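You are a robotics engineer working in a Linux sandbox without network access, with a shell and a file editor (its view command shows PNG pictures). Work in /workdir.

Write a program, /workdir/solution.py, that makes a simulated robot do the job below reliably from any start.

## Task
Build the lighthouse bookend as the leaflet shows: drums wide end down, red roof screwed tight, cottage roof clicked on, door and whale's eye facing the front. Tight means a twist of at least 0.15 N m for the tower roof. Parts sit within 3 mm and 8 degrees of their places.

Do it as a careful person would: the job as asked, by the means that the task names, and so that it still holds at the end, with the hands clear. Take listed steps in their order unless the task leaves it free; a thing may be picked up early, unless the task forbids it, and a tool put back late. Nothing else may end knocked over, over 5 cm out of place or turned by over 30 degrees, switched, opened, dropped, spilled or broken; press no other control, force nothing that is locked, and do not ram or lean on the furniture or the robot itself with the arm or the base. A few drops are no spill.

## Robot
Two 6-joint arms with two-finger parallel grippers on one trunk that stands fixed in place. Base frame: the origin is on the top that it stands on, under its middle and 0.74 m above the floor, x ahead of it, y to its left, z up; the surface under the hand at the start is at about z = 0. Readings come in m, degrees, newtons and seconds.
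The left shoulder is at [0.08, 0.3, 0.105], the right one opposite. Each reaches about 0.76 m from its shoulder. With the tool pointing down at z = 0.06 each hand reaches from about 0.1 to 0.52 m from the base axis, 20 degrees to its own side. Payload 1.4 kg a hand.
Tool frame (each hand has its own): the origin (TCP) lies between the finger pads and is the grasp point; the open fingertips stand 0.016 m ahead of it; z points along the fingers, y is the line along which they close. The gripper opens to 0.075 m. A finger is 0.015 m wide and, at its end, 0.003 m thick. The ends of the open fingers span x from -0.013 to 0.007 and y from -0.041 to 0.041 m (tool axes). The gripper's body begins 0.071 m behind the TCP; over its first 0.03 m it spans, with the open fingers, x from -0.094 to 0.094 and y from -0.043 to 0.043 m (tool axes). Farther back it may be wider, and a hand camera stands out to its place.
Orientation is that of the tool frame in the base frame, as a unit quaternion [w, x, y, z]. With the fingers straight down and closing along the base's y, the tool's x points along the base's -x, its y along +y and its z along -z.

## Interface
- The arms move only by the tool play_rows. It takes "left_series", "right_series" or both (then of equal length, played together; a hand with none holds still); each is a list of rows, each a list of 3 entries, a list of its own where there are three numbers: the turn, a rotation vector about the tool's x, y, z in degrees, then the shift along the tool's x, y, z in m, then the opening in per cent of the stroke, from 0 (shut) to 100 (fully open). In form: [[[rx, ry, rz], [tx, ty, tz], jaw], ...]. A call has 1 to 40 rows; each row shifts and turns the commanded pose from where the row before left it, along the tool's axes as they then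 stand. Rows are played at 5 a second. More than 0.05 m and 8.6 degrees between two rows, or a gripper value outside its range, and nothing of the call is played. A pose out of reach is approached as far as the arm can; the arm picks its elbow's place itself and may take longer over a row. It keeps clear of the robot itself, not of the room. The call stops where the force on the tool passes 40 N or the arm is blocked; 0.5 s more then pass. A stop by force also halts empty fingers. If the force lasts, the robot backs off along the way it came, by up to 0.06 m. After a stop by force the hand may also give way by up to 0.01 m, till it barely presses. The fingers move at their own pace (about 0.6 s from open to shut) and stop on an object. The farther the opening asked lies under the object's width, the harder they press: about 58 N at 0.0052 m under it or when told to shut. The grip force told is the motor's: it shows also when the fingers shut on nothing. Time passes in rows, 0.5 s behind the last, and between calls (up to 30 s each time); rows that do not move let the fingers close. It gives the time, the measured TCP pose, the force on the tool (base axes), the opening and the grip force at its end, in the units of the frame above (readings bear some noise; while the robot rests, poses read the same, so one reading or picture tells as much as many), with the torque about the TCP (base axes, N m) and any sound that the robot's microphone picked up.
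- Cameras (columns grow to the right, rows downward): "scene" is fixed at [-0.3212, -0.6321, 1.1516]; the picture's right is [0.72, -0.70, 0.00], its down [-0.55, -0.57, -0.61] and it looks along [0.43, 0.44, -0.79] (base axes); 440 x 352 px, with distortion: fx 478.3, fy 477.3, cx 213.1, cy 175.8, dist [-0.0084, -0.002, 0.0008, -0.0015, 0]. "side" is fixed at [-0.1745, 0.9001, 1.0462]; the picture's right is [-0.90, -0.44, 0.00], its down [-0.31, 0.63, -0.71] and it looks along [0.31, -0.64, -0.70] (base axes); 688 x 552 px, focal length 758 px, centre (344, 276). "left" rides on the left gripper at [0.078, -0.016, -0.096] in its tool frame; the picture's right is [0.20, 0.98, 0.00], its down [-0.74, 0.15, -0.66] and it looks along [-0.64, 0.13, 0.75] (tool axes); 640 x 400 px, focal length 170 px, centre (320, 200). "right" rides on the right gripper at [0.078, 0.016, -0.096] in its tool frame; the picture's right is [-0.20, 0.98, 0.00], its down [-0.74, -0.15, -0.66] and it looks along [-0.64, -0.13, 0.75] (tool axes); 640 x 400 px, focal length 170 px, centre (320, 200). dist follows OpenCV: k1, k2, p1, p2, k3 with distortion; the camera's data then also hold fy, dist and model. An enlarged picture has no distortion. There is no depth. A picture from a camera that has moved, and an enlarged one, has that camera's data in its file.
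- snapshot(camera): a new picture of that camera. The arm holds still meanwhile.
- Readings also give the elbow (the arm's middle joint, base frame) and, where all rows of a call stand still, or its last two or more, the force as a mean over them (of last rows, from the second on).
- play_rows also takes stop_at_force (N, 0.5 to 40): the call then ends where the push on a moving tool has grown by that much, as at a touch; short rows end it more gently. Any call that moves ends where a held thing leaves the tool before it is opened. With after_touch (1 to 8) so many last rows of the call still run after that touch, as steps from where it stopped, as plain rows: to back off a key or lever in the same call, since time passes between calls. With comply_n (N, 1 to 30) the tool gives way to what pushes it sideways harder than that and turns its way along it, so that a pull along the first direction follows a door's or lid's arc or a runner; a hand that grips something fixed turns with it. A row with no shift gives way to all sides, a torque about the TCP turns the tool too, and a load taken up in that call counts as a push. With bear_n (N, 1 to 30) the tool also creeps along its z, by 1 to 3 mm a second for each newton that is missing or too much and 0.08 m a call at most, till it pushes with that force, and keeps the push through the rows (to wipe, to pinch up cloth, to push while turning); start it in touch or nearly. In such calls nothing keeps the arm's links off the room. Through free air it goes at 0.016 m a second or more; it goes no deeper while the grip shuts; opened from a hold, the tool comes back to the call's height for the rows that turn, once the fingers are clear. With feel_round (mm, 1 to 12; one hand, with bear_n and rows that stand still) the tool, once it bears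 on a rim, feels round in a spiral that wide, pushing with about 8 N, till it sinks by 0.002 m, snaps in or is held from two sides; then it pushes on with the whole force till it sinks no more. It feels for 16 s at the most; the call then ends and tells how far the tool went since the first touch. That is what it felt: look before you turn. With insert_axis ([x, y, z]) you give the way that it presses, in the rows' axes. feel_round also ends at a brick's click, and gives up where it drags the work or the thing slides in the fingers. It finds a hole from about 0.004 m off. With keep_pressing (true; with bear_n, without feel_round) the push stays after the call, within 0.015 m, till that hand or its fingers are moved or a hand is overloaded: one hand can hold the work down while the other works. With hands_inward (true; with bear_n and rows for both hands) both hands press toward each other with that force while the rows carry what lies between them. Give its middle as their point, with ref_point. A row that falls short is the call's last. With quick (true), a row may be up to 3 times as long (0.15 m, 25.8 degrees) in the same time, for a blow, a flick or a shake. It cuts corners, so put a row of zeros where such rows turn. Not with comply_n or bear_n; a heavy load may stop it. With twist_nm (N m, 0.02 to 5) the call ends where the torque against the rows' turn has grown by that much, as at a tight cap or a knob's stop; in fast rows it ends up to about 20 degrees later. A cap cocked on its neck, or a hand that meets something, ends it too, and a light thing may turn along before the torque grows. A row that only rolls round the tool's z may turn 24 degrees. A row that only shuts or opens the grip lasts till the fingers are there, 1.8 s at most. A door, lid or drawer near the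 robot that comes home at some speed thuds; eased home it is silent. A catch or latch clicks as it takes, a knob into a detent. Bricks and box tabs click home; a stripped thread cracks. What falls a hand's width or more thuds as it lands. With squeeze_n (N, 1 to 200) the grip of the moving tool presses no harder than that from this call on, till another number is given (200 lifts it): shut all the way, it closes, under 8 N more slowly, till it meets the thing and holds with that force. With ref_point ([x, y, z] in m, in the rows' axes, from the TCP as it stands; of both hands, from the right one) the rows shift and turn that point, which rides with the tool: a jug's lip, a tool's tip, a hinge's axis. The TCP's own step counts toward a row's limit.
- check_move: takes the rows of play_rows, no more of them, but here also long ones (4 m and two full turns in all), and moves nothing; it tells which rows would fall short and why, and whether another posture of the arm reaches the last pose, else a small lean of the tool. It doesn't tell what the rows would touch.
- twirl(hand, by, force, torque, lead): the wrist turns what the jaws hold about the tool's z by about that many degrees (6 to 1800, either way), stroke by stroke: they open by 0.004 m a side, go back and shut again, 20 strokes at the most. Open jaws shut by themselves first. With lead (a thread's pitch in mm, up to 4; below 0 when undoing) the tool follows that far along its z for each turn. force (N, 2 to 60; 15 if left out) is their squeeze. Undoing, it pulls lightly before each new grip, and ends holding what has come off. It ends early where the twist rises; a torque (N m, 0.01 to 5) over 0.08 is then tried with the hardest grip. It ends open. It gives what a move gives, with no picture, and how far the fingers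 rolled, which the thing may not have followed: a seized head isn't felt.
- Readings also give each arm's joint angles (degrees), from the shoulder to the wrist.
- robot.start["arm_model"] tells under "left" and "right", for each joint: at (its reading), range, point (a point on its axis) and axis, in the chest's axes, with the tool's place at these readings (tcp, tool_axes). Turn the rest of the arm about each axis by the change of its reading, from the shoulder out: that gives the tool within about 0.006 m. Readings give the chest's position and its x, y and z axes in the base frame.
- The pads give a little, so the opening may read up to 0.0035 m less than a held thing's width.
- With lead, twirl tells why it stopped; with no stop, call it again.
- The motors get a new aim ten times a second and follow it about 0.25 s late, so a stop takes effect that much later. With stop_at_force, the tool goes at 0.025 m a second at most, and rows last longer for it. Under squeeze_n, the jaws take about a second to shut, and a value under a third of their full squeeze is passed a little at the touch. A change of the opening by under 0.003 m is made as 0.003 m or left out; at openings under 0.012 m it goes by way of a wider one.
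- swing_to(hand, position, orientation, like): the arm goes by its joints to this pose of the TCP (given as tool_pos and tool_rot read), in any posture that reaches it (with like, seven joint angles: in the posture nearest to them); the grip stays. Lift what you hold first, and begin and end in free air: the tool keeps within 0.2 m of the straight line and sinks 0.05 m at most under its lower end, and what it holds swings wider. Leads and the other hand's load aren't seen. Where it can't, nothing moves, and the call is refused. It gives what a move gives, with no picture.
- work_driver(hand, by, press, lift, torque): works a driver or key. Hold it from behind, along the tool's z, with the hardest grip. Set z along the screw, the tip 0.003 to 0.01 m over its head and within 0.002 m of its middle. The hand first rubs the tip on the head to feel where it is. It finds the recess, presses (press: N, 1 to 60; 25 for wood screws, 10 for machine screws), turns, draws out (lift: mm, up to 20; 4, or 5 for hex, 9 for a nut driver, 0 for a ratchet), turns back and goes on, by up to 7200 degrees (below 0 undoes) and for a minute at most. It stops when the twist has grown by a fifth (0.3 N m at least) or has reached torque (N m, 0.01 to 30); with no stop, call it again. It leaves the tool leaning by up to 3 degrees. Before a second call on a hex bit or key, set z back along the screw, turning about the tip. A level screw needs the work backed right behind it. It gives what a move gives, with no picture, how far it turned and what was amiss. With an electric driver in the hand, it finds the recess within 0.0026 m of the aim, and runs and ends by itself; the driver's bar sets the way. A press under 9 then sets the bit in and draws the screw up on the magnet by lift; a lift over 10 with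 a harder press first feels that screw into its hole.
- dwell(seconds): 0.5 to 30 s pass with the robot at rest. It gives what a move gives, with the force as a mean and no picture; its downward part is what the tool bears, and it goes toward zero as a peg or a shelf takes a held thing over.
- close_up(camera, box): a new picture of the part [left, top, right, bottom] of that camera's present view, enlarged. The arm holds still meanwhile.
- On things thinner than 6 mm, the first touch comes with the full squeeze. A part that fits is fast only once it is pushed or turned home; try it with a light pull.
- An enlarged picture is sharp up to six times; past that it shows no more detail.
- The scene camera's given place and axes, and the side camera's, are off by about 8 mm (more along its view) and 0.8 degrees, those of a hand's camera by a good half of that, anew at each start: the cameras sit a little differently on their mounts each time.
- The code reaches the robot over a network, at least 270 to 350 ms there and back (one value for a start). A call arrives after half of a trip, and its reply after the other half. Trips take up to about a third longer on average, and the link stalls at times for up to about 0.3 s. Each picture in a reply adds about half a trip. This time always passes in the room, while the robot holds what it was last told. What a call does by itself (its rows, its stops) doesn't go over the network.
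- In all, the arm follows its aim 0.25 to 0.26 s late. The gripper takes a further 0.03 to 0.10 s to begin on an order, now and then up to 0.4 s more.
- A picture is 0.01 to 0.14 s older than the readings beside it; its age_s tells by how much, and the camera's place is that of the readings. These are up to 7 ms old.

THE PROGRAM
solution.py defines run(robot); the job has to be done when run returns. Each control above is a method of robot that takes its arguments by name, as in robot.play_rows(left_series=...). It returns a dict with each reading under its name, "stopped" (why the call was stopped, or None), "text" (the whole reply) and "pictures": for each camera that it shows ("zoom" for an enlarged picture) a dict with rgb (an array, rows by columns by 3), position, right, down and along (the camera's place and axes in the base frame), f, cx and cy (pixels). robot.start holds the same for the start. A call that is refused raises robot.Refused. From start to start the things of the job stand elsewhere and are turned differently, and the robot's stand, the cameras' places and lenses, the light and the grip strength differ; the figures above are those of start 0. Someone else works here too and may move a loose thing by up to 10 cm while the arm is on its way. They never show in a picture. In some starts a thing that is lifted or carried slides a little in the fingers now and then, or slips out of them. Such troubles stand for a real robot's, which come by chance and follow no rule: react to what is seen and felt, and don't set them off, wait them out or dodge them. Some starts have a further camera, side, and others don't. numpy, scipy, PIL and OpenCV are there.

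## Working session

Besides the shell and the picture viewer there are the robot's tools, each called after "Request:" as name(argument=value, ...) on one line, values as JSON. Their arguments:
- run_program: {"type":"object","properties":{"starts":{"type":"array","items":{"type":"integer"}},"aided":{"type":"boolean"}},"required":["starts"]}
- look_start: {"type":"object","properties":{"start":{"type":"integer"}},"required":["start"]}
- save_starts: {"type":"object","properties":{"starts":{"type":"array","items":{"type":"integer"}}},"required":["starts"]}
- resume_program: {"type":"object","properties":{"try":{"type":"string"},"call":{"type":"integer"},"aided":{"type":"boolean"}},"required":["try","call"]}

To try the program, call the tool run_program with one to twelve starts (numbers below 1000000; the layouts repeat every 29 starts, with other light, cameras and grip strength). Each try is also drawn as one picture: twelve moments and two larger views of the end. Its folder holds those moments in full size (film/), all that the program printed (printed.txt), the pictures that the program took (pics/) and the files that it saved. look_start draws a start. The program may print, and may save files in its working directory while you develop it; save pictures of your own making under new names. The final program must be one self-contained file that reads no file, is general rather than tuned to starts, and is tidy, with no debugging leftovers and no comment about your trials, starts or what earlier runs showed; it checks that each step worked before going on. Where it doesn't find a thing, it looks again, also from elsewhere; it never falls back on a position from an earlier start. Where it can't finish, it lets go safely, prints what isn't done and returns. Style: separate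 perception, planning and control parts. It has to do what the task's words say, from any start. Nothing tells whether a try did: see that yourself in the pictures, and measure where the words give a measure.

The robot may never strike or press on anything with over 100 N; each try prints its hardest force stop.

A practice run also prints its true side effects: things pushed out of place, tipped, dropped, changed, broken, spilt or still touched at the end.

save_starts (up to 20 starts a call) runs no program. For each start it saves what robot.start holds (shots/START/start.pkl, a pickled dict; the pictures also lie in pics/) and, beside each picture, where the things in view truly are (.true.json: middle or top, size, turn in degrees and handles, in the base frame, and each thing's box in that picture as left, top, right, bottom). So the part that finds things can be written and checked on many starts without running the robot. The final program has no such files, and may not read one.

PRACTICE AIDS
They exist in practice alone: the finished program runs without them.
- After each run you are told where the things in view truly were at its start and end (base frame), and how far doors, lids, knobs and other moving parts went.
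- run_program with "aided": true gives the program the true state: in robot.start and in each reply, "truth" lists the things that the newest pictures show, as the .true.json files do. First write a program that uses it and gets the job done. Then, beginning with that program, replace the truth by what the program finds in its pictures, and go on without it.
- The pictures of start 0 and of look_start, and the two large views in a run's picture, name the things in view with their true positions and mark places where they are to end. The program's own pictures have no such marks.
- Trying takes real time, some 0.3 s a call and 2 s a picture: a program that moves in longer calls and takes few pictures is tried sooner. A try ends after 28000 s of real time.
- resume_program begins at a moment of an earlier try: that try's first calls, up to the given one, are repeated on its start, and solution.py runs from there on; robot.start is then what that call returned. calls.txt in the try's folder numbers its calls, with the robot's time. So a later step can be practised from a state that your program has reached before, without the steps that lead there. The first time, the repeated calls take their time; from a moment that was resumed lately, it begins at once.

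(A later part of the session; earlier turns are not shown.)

```bash
cd /workdir && cat src/scene.py
```

```text
from calib import *
from log import *  # DEV
from scipy.ndimage import binary_fill_holes, binary_opening, distance_transform_edt, label

CELL = 0.005
GROUND = np.stack(np.meshgrid(np.arange(-0.02, 0.7, CELL), np.arange(-0.66, 0.86, CELL), indexing='ij'), -1)


def best_fit(fits):
    return max(fits, key=lambda fit: fit.quality, default=Fit(np.eye(4)))


def merit_of(fit):
    """How much a sighting is worth: near ones count for more, and ones that tell which way round the part is."""
    return fit.quality - 0.6 * np.linalg.norm(fit.T[:3, 3]) - 0.3 * (not fit.sure)


def polish(fit_from, starts, shift, turn, enough=0.85):
    """The best fit from these starts and, failing a good one, from poses round the best."""
    best = Fit(starts[0]) if starts else Fit(np.eye(4))
    for T in starts:
        if best.quality < enough:
            best = best_fit([best, fit_from(T)])
    centre = best.T
    for k, angle in enumerate(np.array([0, 4, 2, 6, 1, 5, 3, 7]) * np.pi / 4):
        if shift and 0.25 < best.quality < enough:
            start = centre @ upright(shift * np.cos(angle), shift * np.sin(angle), 0, turn * (k % 3 - 1))
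            best = best_fit([best, fit_from(start)])
    return best


def door_side(T, picture, others):
    """The cottage's pose or that pose turned half round, whichever has the door where the picture shows it.

    Gives None where the picture shows neither long wall well enough to tell."""
    facing = T if inv(T)[1, 3] < 0 else T @ pose(rot_z(np.pi))
    marks = apply(facing, [(x, -0.016, z) for x in (-0.013, -0.002, 0.002, 0.013) for z in (0.013, 0.017)])
    uv = picture.project(marks)
    shown = picture.inside(uv) & (cast_all(others, unit(marks))[0] > np.linalg.norm(marks, axis=1))
    if shown.sum() < 4 or unit(marks.mean(0)) @ facing[:3, 1] < 0.17:
        return None
    white = picture.likeness(uv[shown], 'white').mean()
    return facing if white < 0.3 else facing @ pose(rot_z(np.pi)) if white > 0.6 else None


class View:
    """What one hand's camera shows while the arm rests: the whole picture, and close-ups on demand."""

    def __init__(self, robot, hand, gap, scene):
        self.robot, self.hand, self.scene = robot, hand, scene
        self.fingers, self.base = finger_shape(round(gap / MM)), None
        data = robot.snapshot(camera=hand)['pictures'][hand]
        if hand not in scene.tints:
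            scene.tints[hand] = table_tint(data['rgb'][:240, :, :3].astype(np.float32))
        self.wide = self.picture(data)
        self.reading = camera_of(data) @ inv(scene.calibration.mounts[hand])
        record(self, gap)  # DEV

    def picture(self, data):
        return Picture(data['rgb'][..., :3], data['f'], [data['cx'] - 0.5, data['cy'] - 0.5], self.scene.tints[self.hand])

    @property
    def camera(self):
        return self.scene.calibration.camera(self.hand, self.reading)

    @property
    def tool(self):
        """The tool's pose in the camera."""
        return inv(self.scene.calibration.mount(self.hand))

    def shows(self, T, point, border=6):
        seen = apply(T, point)
        return bool(seen[2] > 0.03 and self.wide.inside(self.wide.project(seen), border))

    def zoom(self, seen, margin):
        """A close-up of these points (in the camera's axes) with a margin in metres round them."""
        uv = np.clip(self.wide.project(seen), 0, self.wide.size)
        span = np.ptp(uv, axis=0) + 2 * margin * self.wide.f / max(np.median(seen[:, 2]), 0.05)
        size = np.rint(self.wide.size * np.clip((span / self.wide.size).max(), 1 / 6, 1))
        self.last = self.wide  # DEV
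        if size[0] > 0.75 * self.wide.size[0]:
            return self.wide
        corner = np.clip(np.rint((uv.min(0) + uv.max(0) - size) / 2), 0, self.wide.size - size)
        box = [int(v) for v in (*corner, *(corner + size))]
        picture = self.picture(self.robot.close_up(camera=self.hand, box=box)['pictures']['zoom'])
        self.last = picture  # DEV
        return picture

    def own(self, but=()):
        """The fingers and what they hold, posed in the camera."""
        part, grasp = self.scene.held.get(self.hand, (None, None))
        return [(self.fingers, self.tool)] + ([(part.shape, self.tool @ grasp)] if part and part.whole not in but else [])

    def others(self, but=(), near=None):
        """The fingers and the known things, posed in the camera; with `near`, only parts that lie close to that place."""
        back, things = inv(self.camera), self.own(but)
        for part, T in self.scene.poses.items():
            if part.whole not in but and (near is None or part is BASE or np.linalg.norm(T[:2, 3] - near[:2]) < 0.1):
                things.append((part.shape, back @ T))
        return things


class Ground:
    """Which cells of the table top were seen bare, and which showed something that is no part of the kit."""

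    def __init__(self):
        self.votes = np.zeros((3, *GROUND.shape[:2]))

    def see(self, view):
        seen = apply(inv(view.camera), at_height(GROUND, 0.004))
        uv, far = view.wide.project(seen), np.linalg.norm(seen, axis=2)
        shown = view.wide.open_at(uv, view.wide.cover(view.others(), grow=3)) & (seen[..., 2] > 0.03)
        table, tray = (view.wide.likeness(uv[shown], name) for name in ('table', 'tray'))
        self.votes[:, shown] += np.array([table, tray, 1 - np.maximum(table, tray)]) * (0.2 / far[shown]) ** 5

    def share(self, *kinds):
        return self.votes[list(kinds)].sum(0) / (self.votes.sum(0) + 1e-4)

    def trays(self):
        """The cells of the trays' floors, also under what stands on them."""
        floors, count = label(binary_opening(self.share(1) > 0.5, iterations=2))
        mask = np.zeros(floors.shape, np.uint8)
        for k in range(1, count + 1):
            cells = np.argwhere(floors == k)[:, ::-1]
            if len(cells) * CELL ** 2 > 0.03:
                corners = cv2.boxPoints(cv2.minAreaRect(cells.astype(np.float32)))
                cv2.fillConvexPoly(mask, np.rint(corners).astype(np.int32), 1)
        return mask > 0

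    def rims(self):
        """The cells just round the trays' floors."""
        outside = CELL * distance_transform_edt(~self.trays())
        return (outside > 0) & (outside < 0.008)

    def heights(self):
        """A guess at the height of the other things: narrow ones are low, wide ones rise like the leaflet."""
        taken = self.share(2) > 0.55
        depth = CELL * distance_transform_edt(binary_fill_holes(binary_opening(taken, iterations=4)) | taken)
        return np.where(taken | self.rims() | (depth > 0), np.clip(2.0 * (depth - 0.012) * (GROUND[..., 0] > 0.12), 0.014, 0.27), 0.0)

    def room(self):
        """For each cell, how far the bare, level ground reaches round it, and its height."""
        bare = (self.share(0, 1) > 0.5) & ~self.rims()
        return CELL * distance_transform_edt(bare), TRAY_FLOOR * self.trays()


class Scene:
    """What is known of the table top, and the ways of finding it out."""

    def __init__(self, start):
        self.reply = start
        self.calibration = Calibration(start)
        self.ground = Ground()
        self.tints = {}
        self.poses = {}
        self.merit = {}
        self.sightings = {}
        self.unsure = set()
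        self.lost_at = {}
        self.calibrated = set()
        self.held = {}
        self.seated = []

    def set_base(self, T):
        self.poses[BASE] = T
        for part in self.seated:
            self.poses[part] = T @ part.seat

    def set_seated(self, part):
        self.forget(self.form(part))
        self.seated.append(part)
        self.set_base(self.poses[BASE])

    def form(self, part):
        """The way in which the part is known to rest; upright, where nothing is known."""
        return next((form for form in part.forms if form in self.poses), part)

    def knows(self, part):
        return self.form(part) in self.poses and self.form(part) not in self.unsure

    def level(self, xy):
        """The height of the ground at these places: the deck's, or between the table's and a tray's."""
        if BASE not in self.poses:
            return 0.004
        return np.where((np.abs(apply(inv(self.poses[BASE]), at_height(xy, 0.0))[..., :2]) < [0.112, 0.06]).all(-1), DECK, 0.004)

    def calibrate_fingers(self, view):
        """Finds where the camera sits on the hand from the fingers in its picture."""
        picture = view.zoom(apply(view.tool, [[0.006, -0.05, 0.016], [0.006, 0.05, 0.016], [0.006, 0, -0.035]]), 0.012)
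        ahead = np.array([0, 0, 1.0])
        poses = [pose(None, ahead * d) @ view.tool for d in (-0.01, -0.005, 0, 0.005, 0.01)]
        fit = best_fit(fit_shape(view.fingers, view.tool, spread(*[0.004] * 3, *[0.006] * 3), [picture], 0.005, start=T)
                       for T in search(view.fingers, poses, picture, 0.016, ahead)[:3])
        return fit.found > 0.6 and self.calibration.see_fingers(view.hand, fit)

    def candidates(self, part, view, cover):
        """Places on the table at which the picture has the part's colour with bare ground round it, best first."""
        picture, back = view.wide, inv(view.camera)
        places = at_height(GROUND[::2, ::2], DECK) if part is BASE else at_height(GROUND, self.level(GROUND) + part.height / 2)
        places = places.reshape(-1, 3)
        seen = apply(back, places)
        uv = picture.project(seen)
        keep = picture.open_at(uv, cover) & (seen[:, 2] > 0.03) & (np.linalg.norm(seen, axis=1) < 0.75)
        places = places[keep][picture.likeness(uv[keep], *part.colours) > 0.5]
        away = places - view.camera[:3, 3]
        circle = at_height(np.array([(np.cos(a), np.sin(a)) for a in np.arange(12) * np.pi / 6]), 0.0)
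        inner, outer = {BASE: (0.035, 0.14), WHALE: (0.01, 0.05)}.get(part, (0.5 * part.radius, 1.3 * part.radius + 0.003))
        lean = at_height(away[:, :2] / -away[:, 2:] * min(part.height, 0.03) / 2, 0.0)
        stretch = (at_height(unit(away[:, :2]), 0.0) @ circle.T)[..., None] * lean[:, None]
        shares = []
        for ring, materials in ((places[:, None] + inner * circle, part.colours),
                                (places[:, None] + outer * circle + stretch, ['table', 'tray'] + ['sea'] * (part in self.lost_at))):
            uv = picture.project(apply(back, ring))
            shares.append(np.where(picture.open_at(uv, cover), picture.likeness(uv, *materials), 0.45).mean(1))
        score, found = shares[0] ** 2 * (0.2 + 0.8 * shares[1]), []
        score[shares[1] < 0.58 * (part is WHALE)] = 0
        while len(found) < 3 and len(score) and score.max() > 0.3:
            found.append(places[score.argmax()])
            score[np.linalg.norm(places - found[-1], axis=1) < 1.2 * part.radius] = 0
        return found

    def fit_base(self, view, poses, reach, detail):
        """The best fit of the base, with what is built on it, within `reach` of these poses (in the camera)."""
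        shape, rodless = built_shape(tuple(self.seated)), built_shape(tuple(self.seated), rod=False)
        others, doubt = view.others(but=[BASE, *self.seated]), self.calibration.doubt(view.hand, view.reading)
        if reach > 0.02:
            poses = search(shape, poses, view.wide, reach, inv(view.camera)[:3, 2], view.own())[:3]
        pictures = [view.zoom(apply(T, BASE.shape.points), 0.02) for T in poses[:1]]

        def fit_from(T):
            carry = adjoint(inv(T))
            covariance = carry @ doubt @ carry.T + spread(0, 0, 6 * reach, reach, reach, 0)
            rough = fit_shape(rodless, T, covariance, pictures, min(reach, 0.016), others, finish=0.003).T
            return fit_shape(shape, T, covariance, pictures + detail, 0.003, others, start=rough)

        return polish(fit_from, poses, 0.009, 0.0, 0.78)

    def find_base(self, view, detail=()):
        """Looks for the base near its last place and, failing that, all over the picture. `detail` are close-ups."""
        back, calibration = inv(view.camera), self.calibration
        fit = Fit(np.eye(4))
        if BASE in self.poses:
            for reach in (0.008, 0.04):
                if fit.quality < 0.7:
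                    fit = best_fit([fit, self.fit_base(view, [back @ self.poses[BASE]], reach, list(detail))])
        if fit.quality < 0.7:
            for place in self.candidates(BASE, view, view.wide.cover(view.own()))[:2]:
                poses = [back @ upright(*place[:2], 0, yaw) for yaw in np.arange(30) * np.pi / 15]
                fit = best_fit([fit, self.fit_base(view, poses, 0.07, [])])
        world = view.camera @ fit.T
        view.basefit = fit  # DEV
        if fit.quality < 0.62 or fit.count < 80 or world[2, 2] < 0.98 or abs(world[2, 3]) > 0.06:
            return None
        if BASE not in self.poses or not calibration.see_base(view.hand, view.reading, fit):
            if fit.quality < 0.72:
                return None
            log('  base put anew', BASE in self.poses and mm(inv(self.poses[BASE]) @ world))  # DEV
            calibration.put_base(world)
            calibration.see_base(view.hand, view.reading, fit)
        sighting(view, BASE, fit)  # DEV
        self.calibrated.add(view.hand)
        view.base = fit.T
        self.set_base(calibration.base())
        for part in self.sightings:
            self.poses[part] = self.place_of(part)
        return fit

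    def fit_part(self, part, view, place, reach, yaws=None):
        """Fits a part that rests in this form within `reach` of a place."""
        back, others = inv(view.camera), view.others(but=[part.whole], near=place)
        if yaws is None or not part.turns:
            yaws = np.arange(24 // part.turns if part.turns else 1) * np.pi / 12
        poses = [back @ upright(*place, a) for a in yaws]
        picture = view.zoom(apply(poses[0], part.shape.points), reach + 0.005 * bool(part.turns))
        covariance = spread(0.03, 0.03, 0.3 if part.turns else 0.001, 0.02, 0.02, 0.015)

        def fit_from(T):
            fit = fit_shape(part.shape, T, covariance, [picture], 0.005, others)
            world = view.camera @ fit.T
            standing = abs(world[2, 3] - self.level(world[:2, 3])) < 0.02 and world[2, 2] > 0.98
            return fit if standing else Fit(T)

        shapes = [part.shape, WHALE_IN_STAND] if part is WHALE else [part.shape]
        starts = [T for shape in shapes for T in search(shape, poses, picture, reach, back[:3, 2], others)[:3]]
        near = np.linalg.norm(poses[0][:3, 3]) < 0.25
        fit = polish(fit_from, starts, 0.005 * near, 0.12 * bool(part.turns))
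        if part is COTTAGE and fit.quality:
            turned = door_side(fit.T, picture, others)
            fit = fit_shape(part.shape, fit.T if turned is None else turned, covariance, [picture], 0.001, others)
            fit.sure = turned is not None
        keep('look ' + part.name, picture, [(part.shape, fit.T), (view.fingers, view.tool)]) if near else 0  # DEV
        fit.part, fit.quality = part, fit.quality * (1.0 if part is part.whole else 0.95)
        return fit

    def fit_forms(self, part, view, place, reach):
        """The best fit of a part near a place: upright or, if it may have fallen, in any of its forms."""
        fits = [self.fit_part(form, view, place, reach) for form in (part.forms if part in self.lost_at else [part])]
        if len(fits) > 1: log('  forms', part.name, np.linalg.norm(place - view.camera[:3, 3]), np.array([fit.quality for fit in fits]))  # DEV
        return best_fit(fits)

    def note(self, view, fit):
        """Takes a sighting as the part's place, in the old one's stead."""
        part, T, world = fit.part, fit.T, view.camera @ fit.T
        if self.form(part.whole) is not part:
            self.forget(self.form(part.whole))
        sighting(view, part, fit)  # DEV
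        if part in self.poses and (part.turns == 2 or not fit.sure):
            change = inv(self.poses[part]) @ world
            T = T @ pose(rot_z(np.pi)) if change[0, 0] < 0 else T
            fit.sure |= part not in self.unsure and np.linalg.norm(change[:2, 3]) < 0.03 and abs(change[0, 0]) > 0.95
        self.unsure = self.unsure - {part} if fit.sure else self.unsure | {part}
        self.sightings[part], self.merit[part] = (view.hand, view.reading, T), merit_of(fit)
        self.poses[part] = self.place_of(part)

    def offer(self, view, fit):
        """Notes a sighting unless a better one is known for that part or for that spot."""
        known, place = self.form(fit.part.whole), (view.camera @ fit.T)[:2, 3]
        rivals = [other for other in self.sightings if other is not known and np.linalg.norm(self.poses[other][:2, 3] - place) < 0.02]
        if fit.quality >= 0.5 and all(self.merit.get(other, -1) < merit_of(fit) for other in [known, *rivals]):
            for other in rivals:
                self.forget(other)
            self.note(view, fit)

    def place_of(self, part):
        """Where a sighting puts the part. From afar its size tells the distance less well than the table's plane."""
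        hand, reading, T = self.sightings[part]
        camera = self.calibration.camera(hand, reading)
        eye, middle = camera[:3, 3], apply(camera @ T, part.middle)
        if np.linalg.norm(T[:3, 3]) > 0.25:
            middle = eye + (middle - eye) * (eye[2] - self.level(middle[:2]) - part.middle[2]) / (eye[2] - middle[2])
        return upright(*(middle - part.middle), yaw_of(camera @ T) if part.turns else 0.0)

    def forget(self, part):
        for record in (self.poses, self.merit, self.sightings):
            record.pop(part, None)

    def lose(self, part, place):
        """Notes that a part is missing from about this place. Till it is in a hand again, it may have fallen."""
        self.forget(part)
        self.lost_at[part.whole] = place

    def find_again(self, part, view, reach):
        """Looks closely for a part where it was last seen. Tells whether it is there, in this form."""
        P = self.poses[part]
        fit = self.fit_part(part, view, P[:3, 3], reach, yaw_of(P) + np.array([0, -0.25, 0.25]))
        if (fit.quality < 0.75 and part.turns) or part.whole in self.lost_at:
            fit = best_fit([fit, self.fit_forms(part.whole, view, P[:3, 3], reach)])
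        log('  look', part.name, part.whole.forms.index(fit.part), fit.quality, fit.sure, mm(inv(P) @ view.camera @ fit.T), tru(part.name))  # DEV
        if fit.quality > 0.6:
            self.note(view, fit)
        return fit.quality > 0.6 and fit.part is part

    def fit_near(self, part, view, T):
        """Fits a part that lies about at T in the camera, or has slid from there. Gives the fit and the close-up."""
        picture, others = view.zoom(apply(T, part.shape.points), 0.014), view.others(but=[part.whole])
        covariance = spread(0.08, 0.08, 0.08 if part.turns else 0.001, 0.005, 0.005, 0.005)
        fits = [fit_shape(part.shape, T, covariance, [picture], reach, others) for reach in (0.001, 0.004)]
        for wide in (1, 2):
            if max(fit.match for fit in fits) < (0.92 if wide == 1 else 0.55):
                steps, pinch = wide * np.arange(-12, 13), T[:3, :3].T @ view.tool[:3, 1]
                shifts = np.array([(x, 0, z) for x in steps for z in steps]) * 0.00075 @ view.tool[:3, :3].T
                poses = [T @ pose(None, part.middle) @ pose(rot(0.04 * step * pinch)) @ pose(None, -part.middle) for step in steps[5:-5]]
                fits += [fit_shape(part.shape, start, covariance, [picture], 0.001 * wide, others)
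                         for start in comb(part.shape, poses, shifts, picture, others)[:4]]
        fit = max(fits, key=lambda fit: fit.match - 3 * pose_gap(T, fit.T))
        keep('near ' + part.name, picture, [(part.shape, fit.T), (view.fingers, view.tool)])  # DEV
        log('  near', part.name, fit.match, fit.colour, mm(inv(T) @ fit.T))  # DEV
        return fit, picture

    def off_seat(self, part, view):
        """How far a part that should be on its seat is off it, or None where this view doesn't show it there."""
        if view.base is None:
            self.find_base(view)
        if view.base is None or not view.shows(view.base @ part.seat, part.middle):
            log('  SEAT not shown', part.name, view.basefit.quality)  # DEV
            return None
        seat = view.base @ part.seat
        fit, picture = self.fit_near(part, view, seat)
        turned = door_side(fit.T, picture, view.others(but=[part])) if part is COTTAGE else None
        log('  SEAT', part.name, view.basefit.quality, fit.quality, mm(inv(seat) @ fit.T), tru(part.name))  # DEV
        return inv(seat) @ (fit.T if turned is None else turned) if fit.quality > 0.55 else None

    def see_held(self, view):
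        """Measures how the part lies in the fingers. Gives the close-up, or None where it doesn't show the part."""
        part, grasp = self.held[view.hand]
        fit, picture = self.fit_near(part, view, view.tool @ grasp)
        if fit.match < 0.5:
            return None
        self.held[view.hand] = (part, inv(view.tool) @ fit.T)
        return picture

    def see_offered(self, view, P, gap):
        """Finds the part that the other hand holds out, about at pose P and with this gap. Gives its pose, or None."""
        form, grasp = self.held[OTHER[view.hand]]
        part, T = form.whole, inv(view.camera) @ P
        picture, giver = view.zoom(apply(T, part.shape.points), 0.022), inv(grasp @ form.frame)
        covariance = spread(0.05, 0.05, 0.05 if part.turns else 0.001, 0.01, 0.01, 0.01)
        both = Shape(part.shape.solids + [solid.placed(giver) for solid in finger_shape(round(gap / MM)).solids])

        def fit_from(start):
            start = fit_shape(both, T, covariance, [picture], 0.005, view.own(), start=start).T
            return fit_shape(part.shape, T, covariance, [picture], 0.002, view.own() + [(finger_shape(round(gap / MM)), start @ giver)], start)

        fit = polish(fit_from, [T] + search(both, [T], picture, 0.018, unit(T[:3, 3]), view.own()), 0.005, 0.0)
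        keep('offered ' + part.name, picture, [(both, fit.T), (view.fingers, view.tool)])  # DEV
        log('  offered', part.name, fit.match, fit.colour, mm(inv(T) @ fit.T))  # DEV
        return view.camera @ fit.T if fit.match > 0.5 else None

    def find_parts(self, view, parts):
        """Looks for these parts all over the picture; for those that may have fallen, on the deck too."""
        loose = [part for part in PARTS if part not in self.seated]
        covers = [view.wide.cover(view.others(but=loose + [BASE] * deck)) for deck in (False, True)]
        for part in parts:
            if part in self.unsure and part in self.poses and view.shows(inv(view.camera) @ self.poses[part], part.middle):
                fit = self.fit_part(part, view, self.poses[part][:3, 3], 0.015)
                if fit.sure and fit.quality > 0.6:
                    self.note(view, fit)
            for place in self.candidates(part, view, covers[part in self.lost_at]):
                far = np.linalg.norm(place - view.camera[:3, 3])
                taken = [other for other, T in self.poses.items()
                         if np.linalg.norm(T[:2, 3] - place[:2]) < 0.02 and self.merit.get(other, 0) > 0.45]
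                if not taken and self.merit.get(self.form(part), -1) < min(0.45, 0.75 - 0.6 * far):
                    reach = 0.03 if part is WHALE or part in self.lost_at else 0.015
                    self.offer(view, self.fit_forms(part, view, place - part.middle, reach))
```

```bash
cd /workdir && cat src/plan.py
```

```text
from scene import *
from collections import namedtuple
from heapq import heappop, heappush
from itertools import product
from operator import itemgetter
from scipy.spatial import cKDTree

STEPS = 24
STEP = 2 * np.pi / STEPS
LEANS = np.radians(np.arange(-35, 41, 5))
PAD = np.array([0, 0, 0.010])
TRAVEL = np.radians([0, -25, 10, 84, 0, 0])
PARKED = {'left': TRAVEL + [1.05, 0, 0, 0, 0, 0], 'right': TRAVEL - [1.05, 0, 0, 0, 0, 0]}
RESTING = {hand: chain(other, PARKED[other])[0][:2] for hand, other in (HANDS, HANDS[::-1])}
OPEN, LIFT, HOVER, STAND_OFF = 0.075, 0.05, 0.025, 0.07

Grasp = namedtuple('Grasp', 'hand lean step')
Leg = namedtuple('Leg', 'cost grasp goal')


def grip_pose(part, lean, step):
    """The tool's pose in the part's frame, with the pads on the part's axis."""
    R = tool_rot(step * STEP, lean)
    drop = -((finger_shape(0).points - PAD) @ R[2]).min()
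    return pose(R, (part.tips + drop) * UP - R @ PAD)


def opening(part, step):
    return min(OPEN, part.width(step * STEP) + 0.019)


def threading_height(part):
    """How far above its seat a part is clear of what it is to go on or in."""
    if part in (*RINGS, TOWER_ROOF):
        return ROD_TOP - part.seat[2, 3]
    return {WHALE: 0.012, COTTAGE: 0.011, COTTAGE_ROOF: 0.0065}[part]


def release_height(part, T):
    """How far above its seat a part is let go, which the tool at T would seat: the rod must stay short of the palm."""
    return max(0.0, ROD_TOP - T[2, 3] - 0.054 / max(-T[2, 2], 0.5)) if part in RINGS else 0.0


class Body:
    """Convex solids, for distances to points."""

    def __init__(self, solids):
        self.solids = solids
        self.planes = np.vstack([solid.planes for solid in solids]).astype(np.float32)
        self.firsts = np.cumsum([0] + [len(solid.planes) for solid in solids[:-1]])
        self.points = np.vstack([solid.points for solid in solids])
        self.low, self.high = self.points.min(0) - 0.04, self.points.max(0) + 0.04

    def distance(self, T, points):
        """The least distance of the points from the body at pose T, up to 0.04 m."""
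        local = (points - T[:3, 3]) @ T[:3, :3]
        local = local[((local > self.low) & (local < self.high)).all(1)].astype(np.float32)
        if not len(local):
            return 0.04
        heights = self.planes[:, :3] @ local.T + self.planes[:, 3:]
        return min(0.04, min(part.max(0).min() for part in np.split(heights, self.firsts[1:])))


@lru_cache(maxsize=None)
def finger_body(gap_mm):
    return Body(finger_shape(gap_mm).solids)


@lru_cache(maxsize=None)
def hand_body(hand):
    """What lies behind the fingers: the palm, the motor, and the camera on its stalk."""
    y = -0.018 if hand == 'left' else 0.018
    stalk = [(x, b + dy, z + dz) for x, b, z in ((-0.017, 0, -0.124), (0.085, y, -0.105))
             for dy in (-0.005, 0.005) for dz in (-0.005, 0.005)]
    return Body([box((-0.096, 0.007), (-0.043, 0.043), (-0.095, -0.064), 'black'), Solid(stalk, 'black'),
                 lathe([(0.032, -0.23), (0.032, -0.09)], 'black', (-0.044, 0), 8),
                 box((0.072, 0.098), (y - 0.014, y + 0.014), (-0.119, -0.091), 'black')])


@lru_cache(maxsize=None)
def part_body(part):
    return Body([Solid(part.shape.points, 'plain', edges=False) if part.turns
                 else lathe([(part.radius, 0), (part.radius, part.height)], 'plain', sides=12)])


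def surface(solids, spacing):
    """Points all over these solids' surfaces."""
    points = []
    for solid in solids:
        low, high = solid.points.min(0), solid.points.max(0)
        if (high - low).min() > 0.001:
            grid = np.meshgrid(*[np.linspace(a, b, int((b - a) / spacing) + 2) for a, b in zip(low, high)])
            grid = np.stack(grid, -1).reshape(-1, 3)
            heights = grid @ solid.planes[:, :3].T + solid.planes[:, 3]
            height, face = heights.max(1), heights.argmax(1)
            points.append((grid - height[:, None] * solid.planes[face, :3])[np.abs(height) < spacing / 2])
    return np.vstack(points)


@lru_cache(maxsize=None)
def skin(part):
    """Points all over a part. The rod, which is easily caught, counts as thicker."""
    sleeve = lathe([(0.009, 0.08), (0.009, ROD_TOP + 0.005)], 'plain', ROD, 12)
    return surface(part.shape.solids + [sleeve] * (part is BASE), 0.006)


@lru_cache(maxsize=None)
def hand_skin(hand, gap_mm):
    fingers = finger_shape(gap_mm)
    return np.vstack([fingers.points, surface(fingers.solids, 0.007), surface(hand_body(hand).solids, 0.014)])


def segment_distance(points, a, b):
    run = np.subtract(b, a)
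    offset = points - a
    return np.linalg.norm(offset - np.clip(offset @ run / (run @ run), 0, 1)[:, None] * run, axis=1).min()


class Space:
    """What a hand has to keep clear of: the known things but the given ones, the ground and the robot itself."""

    def __init__(self, scene, but=()):
        self.errors = {hand: scene.calibration.errors(hand) for hand in HANDS}
        heights = scene.ground.heights()
        cells = at_height(GROUND, heights)
        self.rims = cells[(heights > 0) & (heights < 0.015)]
        self.things = np.vstack([cells[::2, ::2][heights[::2, ::2] >= 0.015],
                                 *[apply(T, skin(part)) for part, T in scene.poses.items() if part not in but]])

    def around(self, place, radius=0.26):
        near = copy(self)
        near.things, near.rims = (points[np.linalg.norm(points[:, :2] - place[:2], axis=1) < radius]
                                  for points in (self.things, self.rims))
        return near

    def strain(self, hand, q):
        """A cost for joints near their limits and for a hand near the robot itself; inf where the arm can't go."""
        if margin(q) < 0.04:
            return np.inf
        offsets, shift, _ = self.errors[hand]
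        read = ik(hand, moved(fk(hand, q - sag(q) - offsets), -shift))
        slack, bend = min(margin(q), margin(read)), min(q[2], read[2])
        if slack < 0.04 or bend < -1.15:
            return np.inf
        (shoulder, elbow, _, _), T = chain(hand, q)
        points = apply(T, np.vstack([hand_body(hand).points, finger_body(66).points]))
        own = min(*[segment_distance(points, root * [1, 1, 0], root + 0.02 * UP) - 0.068 for root in ROOT.values()],
                  segment_distance(points, shoulder, elbow) - 0.055, segment_distance(points, [0, 0, 0], UP) - 0.078,
                  segment_distance(points, *RESTING[hand]) - 0.07)
        if own < -0.012:
            return np.inf
        return crowding(slack, 0.2) + 2.5 * crowding(own, 0.035) + max(0, -0.75 - bend) * 2

    def clearance(self, hand, T, gap, held=None):
        """The room round the fingers with what they hold, and the room round the rest of the hand."""
        ahead = finger_body(round(gap / MM)).distance(T, self.things)
        if held:
            ahead = min(ahead, part_body(held[0]).distance(T @ held[1], self.things))
        return ahead, min(hand_body(hand).distance(T, self.things), apply(T, hand_body(hand).points)[:, 2].min() - TRAY_FLOOR)

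    def room(self, hand, q, gap, held=None):
        """The least room round the hand, what it holds, and the wrist."""
        (_, _, forearm, wrist), T = chain(hand, q)
        return min(*self.clearance(hand, T, gap, held), segment_distance(self.things, forearm, wrist) - 0.04)

    def cost(self, hand, T, gap, rise):
        """A cost for working with the hand at this pose and up to `rise` above it."""
        cost = 0.0
        for height in (rise, 0.0):
            cost = max(cost, self.strain(hand, ik(hand, raised(T, height))))
            if cost == np.inf:
                return cost
        ahead, behind = np.min([self.clearance(hand, raised(T, height), gap) for height in (0.0, rise / 2, rise)], 0)
        if min(ahead, behind) < 0.001:
            return np.inf
        rims = max(0.0, min(body.distance(T, self.rims) for body in (finger_body(round(gap / MM)), hand_body(hand))))
        return cost + 3 * crowding(ahead, 0.018) + 4 * crowding(behind, 0.026) + 3.5 * crowding(rims, 0.01)


def crowding(room, enough):
    return max(0.0, 1 - room / enough) ** 2


def posture_cost(hand, T):
    """Prefers a slight lean, with the hand in line with its arm."""
    turn = np.arctan2(*(T[:2, 3] - ROOT[hand][:2])[::-1]) - yaw_of(T) + np.pi
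    return 0.6 * (-T[2, 0] - 0.2) ** 2 + 0.08 * (1 - np.cos(turn))


class Planner:
    """Chooses how each part is taken, carried and set down."""

    def __init__(self, scene):
        self.scene = scene
        self.failed = []

    def space_at(self, part, P, on_base):
        """The things round a part at pose P. On the rod, the rod and the tower belong to the work."""
        if not on_base or part.turns:
            space = Space(self.scene, but=[part]).around(P[:3, 3])
            space.things = space.things[on_base | (space.things[:, 2] > self.scene.level(P[:2, 3]) + 0.001)]
            return space
        space = Space(self.scene, but=[part, BASE, *RINGS]).around(P[:3, 3])
        space.things = np.vstack([space.things, apply(self.scene.poses[BASE], skin(BASE)[skin(BASE)[:, 0] < -0.09])])
        return space

    def cost(self, space, hand, part, T, gap, on_base):
        """The cost of taking or setting down a part with the tool at T."""
        low = release_height(part, T) if on_base else 0.0
        top = threading_height(part) + HOVER if on_base else LIFT
        return space.cost(hand, raised(T, low), gap - 0.008 * on_base, top - low) + posture_cost(hand, T) + self.repeats(hand, T)

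    def repeats(self, hand, T):
        return sum(repetition(F, T) for who, F in self.failed if who == hand)

    def costs(self, part, P, on_base, any_way=False):
        """For a part at pose P, the cost of each hand, lean and heading."""
        table, space = np.full((len(HANDS), len(LEANS), STEPS), np.inf), self.space_at(part, P, on_base)
        for h, l, step in np.ndindex(table.shape):
            if HANDS[h] in self.scene.calibrated and (any_way or part.width(step * STEP)):
                gap = opening(part, 0 if any_way else step)
                table[h, l, step] = self.cost(space, HANDS[h], part, P @ grip_pose(part, LEANS[l], step), gap, on_base)
        return table

    def best_turn(self, hand, P, gap, on_base, any_way=False):
        """The cheapest way round to set the held part down at P: its cost and the part's pose."""
        part, grasp = self.scene.held[hand]
        space = self.space_at(part, P, on_base)
        goals = [P @ pose(rot_z(step * STEP)) for step in (range(STEPS) if any_way else part.symmetry(STEPS))]
        return min(((self.cost(space, hand, part, goal @ inv(grasp), gap, on_base), goal) for goal in goals), key=itemgetter(0))

    def spots(self, part):
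        """Free places, well apart and within reach, where a part may be set down on its way."""
        room, level = self.scene.ground.room()
        taken = np.vstack([apply(T, skin(other))[::7, :2] for other, T in self.scene.poses.items() if other is not part])
        room = np.minimum(room, cKDTree(taken).query(GROUND)[0])
        reach = np.array([np.linalg.norm(GROUND - ROOT[hand][:2], axis=2) for hand in HANDS])
        found = []
        for badness in (np.abs(reach - 0.33).max(0), np.abs(reach[0] - 0.33), np.abs(reach[1] - 0.33)):
            score = np.where((room > part.radius + 0.022) & (GROUND[..., 0] > 0.13), np.minimum(room, 0.07) - 0.25 * badness, -1)
            for _ in range(3):
                for spot in found:
                    score[np.linalg.norm(GROUND - spot[:2], axis=2) < 0.07] = -1
                cell = np.unravel_index(score.argmax(), score.shape)
                if score[cell] > -1:
                    found.append(np.array([*GROUND[cell], level[cell]]))
        return found

    def seat(self, part):
        return self.scene.poses[BASE] @ part.seat

    def next_leg(self, part):
        """The best way to take the part now, and where to: its seat, or a spot from which the seat can be reached."""
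        P, seat = self.scene.poses[part], self.seat(part)
        take, put = self.costs(part, P, False), self.costs(part, seat, True)
        best = best_leg(take, put, seat, part.symmetry(STEPS))
        if best.cost > 2.0:
            ways = np.array([0.0 if part.width(step * STEP) else np.inf for step in range(STEPS)])
            for spot in self.spots(part):
                stop = self.costs(part, pose(None, spot), False, any_way=True)
                for turn in range(STEPS if part.turns else 1):
                    there = np.roll(stop, -turn, 2) + ways
                    first = best_leg(take, there, upright(*spot, turn * STEP), part.symmetry(STEPS))
                    cost = first.cost + best_leg(there, put, seat, part.symmetry(STEPS)).cost + 1.2
                    if cost < best.cost:
                        best = first._replace(cost=cost)
        return best if best.cost < np.inf else None

    def first_grip(self, form):
        """The best way to take a fallen part so that the other hand can then take it the right way up, or None."""
        take, best = self.costs(form, self.scene.poses[form], False), Leg(np.inf, None, None)
        for h, l, step in zip(*np.unravel_index(take.argsort(None), take.shape)):
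            if take[h, l, step] + 0.1 < best.cost:
                grasp = Grasp(HANDS[h], LEANS[l], int(step))
                for cost, _ in second_grips(grasp.hand, form, inv(grip_pose(form, *grasp[1:])), form.width(step * STEP))[:1]:
                    best = min(best, Leg(take[h, l, step] + cost, grasp, None), key=itemgetter(0))
        return best if best.cost < np.inf else None

    def meeting(self, giver, gap):
        """The best way to hand over a fallen part: its cost, the giver's pose and the other hand's grasp."""
        (form, grasp), space, side = self.scene.held[giver], Space(self.scene), np.sign(ROOT[giver][1])
        places = [spot + height * UP for spot in self.spots(form)[:2] for height in (0.15, 0.24)] + [np.array([0.33, 0, 0.3])]
        turns = [tool_rot(-side * heading, lean) @ rot_z(roll)
                 for heading, lean, roll in np.radians(list(product((50, 90), (0, 30, 60, 90), range(0, 360, 30))))]

        def cost_of(hand, T):
            postures = [ik(hand, backed(T, back)) for back in (0.0, STAND_OFF)]
            cost = max(space.strain(hand, q) for q in postures)
            return cost + 8 * crowding(min(space.room(hand, q, OPEN) for q in postures), 0.04) if cost < 1 else np.inf

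        best = (np.inf, None, None)
        for (cost, second), place in product(second_grips(giver, form, grasp, gap)[:6], places):
            reach = grasp @ form.frame @ grip_pose(form.whole, *second[1:])
            for T in (pose(R, place) for R in turns):
                total = cost + 2 * place[2] + 3 * crowding(side * (T @ reach - T)[1, 2], 1.2) + self.repeats(giver, T)
                for hand, goal in ((second.hand, T @ reach), (giver, T)):
                    total += cost_of(hand, goal) if total < best[0] else 0.0
                best = min(best, (total, T, second), key=itemgetter(0))
        return best

    def resting_place(self, hand, gap):
        """Where to set down a held part that cannot be put on its seat with this grip, or None."""
        part, _ = self.scene.held[hand]
        options = [self.best_turn(hand, pose(None, spot), gap, False, any_way=True) for spot in self.spots(part)]
        cost, goal = min(options, key=itemgetter(0), default=(np.inf, None))
        return goal if cost < np.inf else None

    def overlook(self, hand, q):
        """A posture on the way to q in which the hand is still higher than all on the table."""
        for share in np.linspace(0, 1, 11):
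            if apply(fk(hand, drawn(q, share)), [PAD, *hand_body(hand).points])[:, 2].min() > ROD_TOP + 0.045:
                break
        return drawn(q, share)

    def vantages(self, place):
        """Hands and postures that show a place from near by and from several sides, the easiest first."""
        space, found = Space(self.scene), []
        for hand, step in product(self.scene.calibrated, range(0, STEPS, 3)):
            poses = [pose(tool_rot(step * STEP, lean), place + rot_z(step * STEP) @ [0.02, 0, height])
                     for lean in (0.0, 0.25, 0.5) for height in (0.1, 0.19)]
            found.append(min(((space.cost(hand, T, OPEN, 0.01) + posture_cost(hand, T) + T[2, 3], hand, ik(hand, T))
                              for T in poses), key=itemgetter(0)))
        return [(hand, q) for cost, hand, q in sorted(found, key=itemgetter(0)) if cost < 1.0]

    def stroke(self, P):
        """The best hand and lean for screwing the roof at P, with the widest sweep of headings that it can make."""
        table = self.costs(TOWER_ROOF, P, True)
        options = []
        for h, l, first in np.ndindex(table.shape):
            for count in range(4, 11):
                worst = table[h, l, np.arange(first, first + count + 1) % STEPS].max()
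                options.append((worst + 6 / count, Grasp(HANDS[h], LEANS[l], first + count), count * STEP))
        return min(options, key=itemgetter(0))

    def routes(self, hand, start, goal, gap, obstacles):
        """Clear ways from one posture to another, more or less drawn up towards the travel posture; the best first."""
        space, held = Space(self.scene), self.scene.held.get(hand)
        space.things = np.vstack([space.things, obstacles])

        def room(q):
            return space.room(hand, q, gap, held)

        def lifted(q, height):
            higher = ik(hand, raised(fk(hand, q), height))
            return higher if margin(higher) > 0.1 else lifted(q, height - 0.01) if height > 0.015 else q

        def exits(q):
            low, high = lifted(q, 0.04), lifted(q, 0.11)
            detours = [high + change for change in ([0.3, 0, 0, 0, 0, 0], [-0.3, 0, 0, 0, 0, 0], [0, -0.12, -0.2, 0, 0, 0])]
            return [[q], *[[q, low, drawn(low, share)] for share in (0.0, 0.5, 1.0)], [q, low, high, drawn(high, 0.7)],
                    *[[q, low, high, aside, drawn(aside, 1.0)] for aside in detours]]

        def risk(route):
            cost, along, total = 0.0, 0.0, route_length(route)
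            for a, b in zip(route, route[1:]):
                length = route_length([a, b])
                for share in np.linspace(0, 1, int(length / 0.015) + 2)[1:]:
                    here, q = along + share * length, a + share * (b - a)
                    needed, there = min(0.03, ends[0] + 0.15 * here, ends[1] + 0.15 * (total - here)) - 0.002, room(q)
                    if there < min(0.0, needed - 0.008):
                        return np.inf
                    cost += 220 * max(0.0, needed - there) + 2 * (space.strain(hand, q) == np.inf)
                along += length
            return cost

        ends, routes = (room(start), room(goal)), [out + back[::-1] for out in exits(start) for back in exits(goal)]
        queue = sorted((route_length(route), k, False) for k, route in enumerate(routes))
        while queue and queue[0][0] < np.inf:
            cost, k, weighed = heappop(queue)
            if weighed:
                yield routes[k][1:]
            else:
                heappush(queue, (cost + risk(routes[k]), k, True))


def second_grips(giver, form, grasp, gap):
    """How the other hand may take a fallen part the right way up out of these fingers: costs and grasps, the best first."""
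    part, taker, wide, found = form.whole, OTHER[giver], hand_skin(giver, round(gap / MM) + 11), []
    things = apply(inv(grasp @ form.frame), np.vstack([hand_skin(giver, round(gap / MM)), wide, wide - [0, 0, 0.025]]))
    for lean, step in product(LEANS[1::2], range(0, STEPS, 2)):
        if part.width(step * STEP):
            grip, gaps = grip_pose(part, lean, step), (part.width(step * STEP), opening(part, step))
            bodies, room = [*[finger_body(round(gap / MM)) for gap in gaps], hand_body(taker)], np.full(3, 0.04)
            for back in (0.0, 0.025):
                if room.min() > 0.001:
                    room = np.minimum(room, [body.distance(backed(grip, back), things) for body in bodies])
            if room.min() > 0.001:
                cost = 5 * crowding(room[:2].min(), 0.012) + 5 * crowding(room[2], 0.03) + (lean - 0.2) ** 2
                found.append((cost, Grasp(taker, lean, step)))
    return sorted(found)


def survey_postures(hand, turns):
    """Travel postures for these azimuths and rolls of the left arm (degrees), mirrored for the right one."""
    return [TRAVEL + np.radians([azimuth, 0, 0, 0, 0, roll]) * (1 if hand == 'left' else -1) for azimuth, roll in turns]


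def drawn(q, share):
    """A posture drawn up by this share towards the travel posture."""
    return q + share * (TRAVEL - q) * [0, 1, 1, 1, 1, 0]


def repetition(A, B):
    """A cost for trying the tool's pose B after A has failed: for being the same pose, and for the same finger places."""
    tips = np.linalg.norm(apply(inv(A) @ B, PAD) - PAD) + 0.03 * np.linalg.norm(np.cross(A[:3, 1], B[:3, 1]))
    return 1.5 * np.exp(-(pose_gap(A, B) / 0.018) ** 2) + 1.5 * np.exp(-(tips / 0.012) ** 2)


def route_length(route):
    return float(np.linalg.norm(np.diff(route, axis=0) * [0.35, 0.35, 0.3, 0.2, 0.2, 0.1], axis=1).sum())


def best_leg(take, put, goal, shifts):
    """The cheapest pair of taking and putting with one hand and lean; `shifts` are the part's equivalent turns."""
    total = np.array([take + np.roll(put, -shift, 2) for shift in shifts])
    s, h, l, step = np.unravel_index(total.argmin(), total.shape)
    return Leg(total.min(), Grasp(HANDS[h], LEANS[l], int(step)), goal @ pose(rot_z(shifts[s] * STEP)))
```

```bash
cd /workdir && sed -n 1,290p src/job.py
```

```text
from arm import *
from collections import Counter
from itertools import islice

SURVEY = [(-50, 0), (-35, -90), (0, 0), (35, 90), (55, 0)]
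SQUEEZE, FULL_SQUEEZE = 30, 200
TWIST = 0.28
MOST_GOES = 10


class Job:
    """Takes the steps of the leaflet one by one, and checks each."""

    def __init__(self, robot):
        self.robot = robot
        self.scene = Scene(robot.start)
        self.planner = Planner(self.scene)
        self.arms = {hand: Arm(robot, hand, self.scene) for hand in HANDS}
        self.mounted = set()
        self.attempt = None
        self.goes_in_hand = 0
        self.base_missed = False
        self.tight = False

    # Getting about

    def move(self, arm, goal):
        for route in islice(self.planner.routes(arm.hand, arm.joints, goal, arm.gap, self.arms[OTHER[arm.hand]].points), 8):
            if arm.can_travel(route):
                return arm.travel(route)
        raise Setback('the arm finds no way')

    def park(self, arm):
        if np.abs(arm.joints - PARKED[arm.hand]).max() > 0.2:
            self.move(arm, PARKED[arm.hand])

    def go(self, arm, goal):
        """Takes the hand to a posture by a clear route; the other arm makes room first."""
        self.park(self.arms[OTHER[arm.hand]])
        self.move(arm, goal)

    def approach(self, arm, T):
        """Goes to a pose. Near the base it first looks from above whether the base is still where it was."""
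        goal, before = ik(arm.hand, T), self.scene.poses[BASE]
        if margin(goal) < 0:
            raise Setback('a pose is out of reach')
        if np.linalg.norm(T[:2, 3] - before[:2, 3]) < 0.3 and T[2, 3] < ROD_TOP:
            self.go(arm, self.planner.overlook(arm.hand, goal))
            view = arm.view()
            if view.shows(inv(view.camera) @ before, DECK * UP):
                self.scene.find_base(view)
            if pose_gap(before, self.scene.poses[BASE]) > 0.015:
                return False
        self.go(arm, goal)
        return True

    # Looking

    def look_round(self, arm):
        """Looks for the base and all loose parts from where the hand is. Gives the view."""
        scene, view = self.scene, arm.view()
        if arm.hand not in self.mounted and scene.calibrate_fingers(view):
            self.mounted.add(arm.hand)
        fit = scene.find_base(view)
        log('survey', arm.hand, arm.hand in self.mounted, fit and fit.quality, np.degrees(scene.calibration.errors(arm.hand)[0]), scene.calibration.errors(arm.hand)[1] * 1e3)  # DEV
        if arm.hand in scene.calibrated:
            held = [part.whole for part, _ in scene.held.values()]
            scene.find_parts(view, [part for part in PARTS if part not in scene.seated + held])
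            scene.ground.see(view)
        return view

    def survey(self):
        """Raises both hands and looks all over the table with each."""
        for arm in self.arms.values():
            heading = arm.joints[0]
            arm.line(pose(tool_rot(heading, 0.5), arm.tool[:3, 3] + rot_z(heading) @ [-0.03, 0, 0.12]), 0.02)
            arm.travel([PARKED[arm.hand]])
        for arm in self.arms.values():
            postures = survey_postures(arm.hand, SURVEY)
            spare = survey_postures(arm.hand, [(-75, 45), (-75, -45), (-25, 45), (-25, -45), (15, -45)])
            while postures:
                arm.travel([postures[0]])
                self.look_round(arm)
                if arm.hand in self.scene.calibrated:
                    postures.pop(0)
                elif spare:
                    postures = postures[1:2] + [spare.pop(0)] + postures[2:] + postures[:1]
                else:
                    break
            arm.travel([PARKED[arm.hand]])
        log('found', np.array([self.scene.merit.get(p, 0) for p in PARTS]), len(self.scene.unsure))  # DEV
        if BASE not in self.scene.poses:
            raise Setback('the base is nowhere to be seen')

    def tour(self, postures):
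        """Takes the empty hands to these postures in turn, and gives each arm as it has got there."""
        for hand, q in postures:
            arm = self.arms[hand]
            if hand not in self.scene.held:
                arm.jaw = 100.0
            try:
                self.go(arm, q)
            except Setback:
                continue
            yield arm

    def hunt(self, part, place=None):
        """Looks for a part or the base from more and more places, until it is found."""
        scene = self.scene
        log('HUNT', part.name, place)  # DEV
        near = [] if place is None else self.planner.vantages(place)[:4]
        for arm in self.tour(near * (part is not BASE) + [(hand, q) for hand in HANDS for q in survey_postures(hand, SURVEY)]):
            view = self.look_round(arm)
            if part is BASE:
                if view.base is not None:
                    return
            elif part in scene.lost_at and view.base is not None and self.sits(part, view):
                return scene.set_seated(part)
            elif scene.knows(part):
                return
        raise Setback(f'the {part.name} is nowhere to be seen')

    def measure(self, arm, part, turn):
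        """Looks at the held part and the base in one picture. Gives the tool's pose that seats it, and how far off it is."""
        scene, view = self.scene, arm.view()
        picture = scene.see_held(view)
        if picture is None:
            raise Setback(f'the {part.name} is not seen in the fingers')
        fit = scene.find_base(view, [picture])
        keep('base', view.last, [(built_shape(tuple(scene.seated)), view.basefit.T)], view.own())  # DEV
        if fit is None:
            log('  no base', view.basefit.quality)  # DEV
            self.base_missed = True
            raise Setback('the base is not in sight')
        seat, grasp = view.camera @ fit.T @ part.seat, scene.held[arm.hand][1]
        miss = inv(seat) @ view.camera @ view.tool @ grasp
        turn = pose(rot_z(turn if part.turns else yaw_of(miss)))
        log('  aim', fit.quality, mm(miss @ inv(turn)), 'entry %.0f' % (threading_height(part) * 1e3), tru('base'), tru(part.name))  # DEV
        return seat @ turn @ inv(grasp), miss @ inv(turn)

    # Taking and setting down

    def hold_on(self, arm, part):
        if arm.gap < 0.6 * min(width for width in part.widths if width):
            raise Setback(f'the {part.name} has slipped from the fingers')

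    def check_held(self, arm):
        """Checks by the fingers and by eye that the part is still held, and measures how."""
        part, _ = self.scene.held[arm.hand]
        self.hold_on(arm, part)
        if self.scene.see_held(arm.view()) is None:
            raise Setback(f'the {part.name} is not seen in the fingers')

    def come_over(self, whole):
        """Brings a hand over the part and has a close look; plans anew where the part is not as it was.

        Gives the leg to go, or None where the part turns out to be on its seat."""
        scene = self.scene
        for _ in range(6):
            if not scene.knows(whole):
                self.hunt(whole, scene.poses[whole][:3, 3] if whole in scene.poses else scene.lost_at.get(whole))
            if whole in scene.seated:
                return None
            part = scene.form(whole)
            before, leg = scene.poses[part], (self.planner.next_leg if part is whole else self.planner.first_grip)(part)
            if leg is None:
                scene.lose(part, before[:3, 3])
                raise Setback(f'the {part.name} cannot be reached')
            arm, grip = self.arms[leg.grasp.hand], grip_pose(part, *leg.grasp[1:])
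            log('PICK', part.name, whole.forms.index(part), leg.grasp.hand, round(np.degrees(leg.grasp.lean)), leg.grasp.step, leg.cost)  # DEV
            self.attempt = (arm.hand, before @ grip)
            arm.jaw = 100 * opening(part, leg.grasp.step) / OPEN
            if not self.approach(arm, raised(before @ grip, LIFT)):
                continue
            view = arm.view()
            if not scene.find_again(part, view, 0.035):
                self.planner.failed.append(self.attempt)
                scene.lose(part, before[:3, 3])
                scene.find_parts(view, [whole])
                continue
            scene.ground.see(view)
            T, gap = scene.poses[part] @ grip, opening(part, leg.grasp.step)
            cost = self.planner.cost(self.planner.space_at(part, scene.poses[part], False), arm.hand, part, T, gap, False)
            if part not in scene.unsure and pose_gap(before, scene.poses[part]) < 0.04 and cost < leg.cost + 0.7:
                if arm.can_travel([ik(arm.hand, raised(T, height)) for height in (LIFT, LIFT / 2, 0.0)]):
                    return leg
                self.planner.failed.append((arm.hand, T))
        raise Setback(f'no hand gets over the {whole.name}')

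    def close_on(self, arm, part, grasp, P):
        """Takes the open fingers the last bit of the way to the part at pose P, and grips it."""
        goal = P @ grip_pose(part, *grasp[1:])
        short = arm.settle(goal, 0.0013)
        log('  at part', short * 1e3, mm(inv(goal) @ arm.tool), np.array(arm.read('ft_force')))  # DEV
        if short > 0.006:
            raise Setback(f'the fingers do not get beside the {part.name}')
        arm.grip(0, squeeze_n=SQUEEZE)
        log('  gripped', arm.gap * 1e3, arm.read('gripper_force'), mm(inv(goal) @ arm.tool))  # DEV
        if abs(arm.gap + 0.001 - part.width(grasp.step * STEP)) > (0.004 if part is part.whole else 0.008):
            raise Setback(f'the fingers did not close on the {part.name} as they should')
        self.scene.held[arm.hand] = (part, inv(arm.tool) @ P)

    def take(self, part, grasp):
        """Grips the part under the hand and lifts it."""
        scene, arm, grip = self.scene, self.arms[grasp.hand], grip_pose(part, *grasp[1:])
        clear = part.height - part.tips + 0.006
        for _ in range(3):
            before = scene.poses[part]
            arm.line(raised(before @ grip, clear), rest=1)
            if not scene.find_again(part, arm.view(), 0.008):
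                raise Setback(f'the {part.name} is no longer under the hand')
            if pose_gap(raised(scene.poses[part] @ grip, clear), arm.tool) < 0.006:
                break
        P = scene.poses[part]
        arm.line(raised(P @ grip, clear - 0.002))
        self.close_on(arm, part, grasp, P)
        scene.forget(part)
        scene.lost_at.pop(part.whole, None)
        arm.line(raised(P @ grip, LIFT), 0.008)
        self.check_held(arm)

    def hand_over(self, giver):
        """Passes a part that was picked up as it had fallen to the other hand, which stands it up."""
        scene, taker, (form, _) = self.scene, self.arms[OTHER[giver.hand]], self.scene.held[giver.hand]
        part, (cost, T, grasp) = form.whole, self.planner.meeting(giver.hand, giver.gap)
        log('MEET', cost, grasp, T is not None and mm(T))  # DEV
        if cost == np.inf:
            raise Setback(f'the other hand cannot get at the {part.name}')
        self.attempt, grip = (giver.hand, T), grip_pose(part, *grasp[1:])
        self.go(giver, ik(giver.hand, T))
        self.check_held(giver)
        P = giver.tool @ scene.held[giver.hand][1] @ form.frame
        taker.jaw = 100 * opening(part, grasp.step) / OPEN
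        self.move(taker, ik(taker.hand, backed(P @ grip, STAND_OFF)))
        try:
            for back in (STAND_OFF, 0.045, 0.03):
                taker.line(backed(P @ grip, back), 0.006, rest=1)
                self.hold_on(giver, form)
                P = scene.see_offered(taker.view(), P, giver.gap)
                if P is None:
                    raise Setback(f'the other hand does not see the {part.name}')
            self.close_on(taker, part, grasp, P)
            del scene.held[giver.hand]
        finally:
            empty = giver if taker.hand in scene.held else taker
            if empty.jaw == 0:
                empty.grip(empty.gap + 0.011)
            empty.line(backed(empty.aim, 0.05), 0.008)
        scene.unsure.add(part)
        self.check_held(taker)
        self.put_by(taker)

    def let_go(self, arm, rise):
        """Opens the fingers a little and draws the hand straight up."""
        arm.grip(arm.gap + 0.011)
        self.scene.held.pop(arm.hand, None)
        arm.rise(rise)

    def set_down(self, arm, part, goal):
        """Stands the held part on the table."""
        scene = self.scene
        self.attempt = (arm.hand, goal @ inv(scene.held[arm.hand][1]))
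        if not self.approach(arm, raised(self.attempt[1], LIFT)):
            raise Setback('the base does not stay in its place')
        self.hold_on(arm, part)
        scene.see_held(arm.view())
        T = goal @ inv(scene.held[arm.hand][1])
        arm.line(raised(T, 0.014), 0.006)
        if not arm.touch_down(0.04):
            raise Setback(f'the {part.name} finds no ground')
        self.hold_on(arm, part)
        place = arm.tool @ scene.held[arm.hand][1]
        log('  set down', mm(inv(goal) @ place))  # DEV
        self.let_go(arm, LIFT)
        scene.poses[part] = upright(*place[:3, 3], yaw_of(place) if part.turns else 0.0)
        scene.find_again(part, arm.view(), 0.015)

    # Building

    def come_to_seat(self, arm, part):
        """Brings the held part over its seat. Gives how it is turned there and the aim, or None where this grip won't do."""
        scene, entry = self.scene, threading_height(part)
        for _ in range(4):
            before, seat = scene.poses[BASE], self.planner.seat(part)
            cost, goal = self.planner.best_turn(arm.hand, seat, arm.gap + 0.019, True)
            log('PUT', cost)  # DEV
            if cost == np.inf:
                return None
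            self.attempt = (arm.hand, goal @ inv(scene.held[arm.hand][1]))
            if self.approach(arm, raised(self.attempt[1], entry + HOVER)):
```

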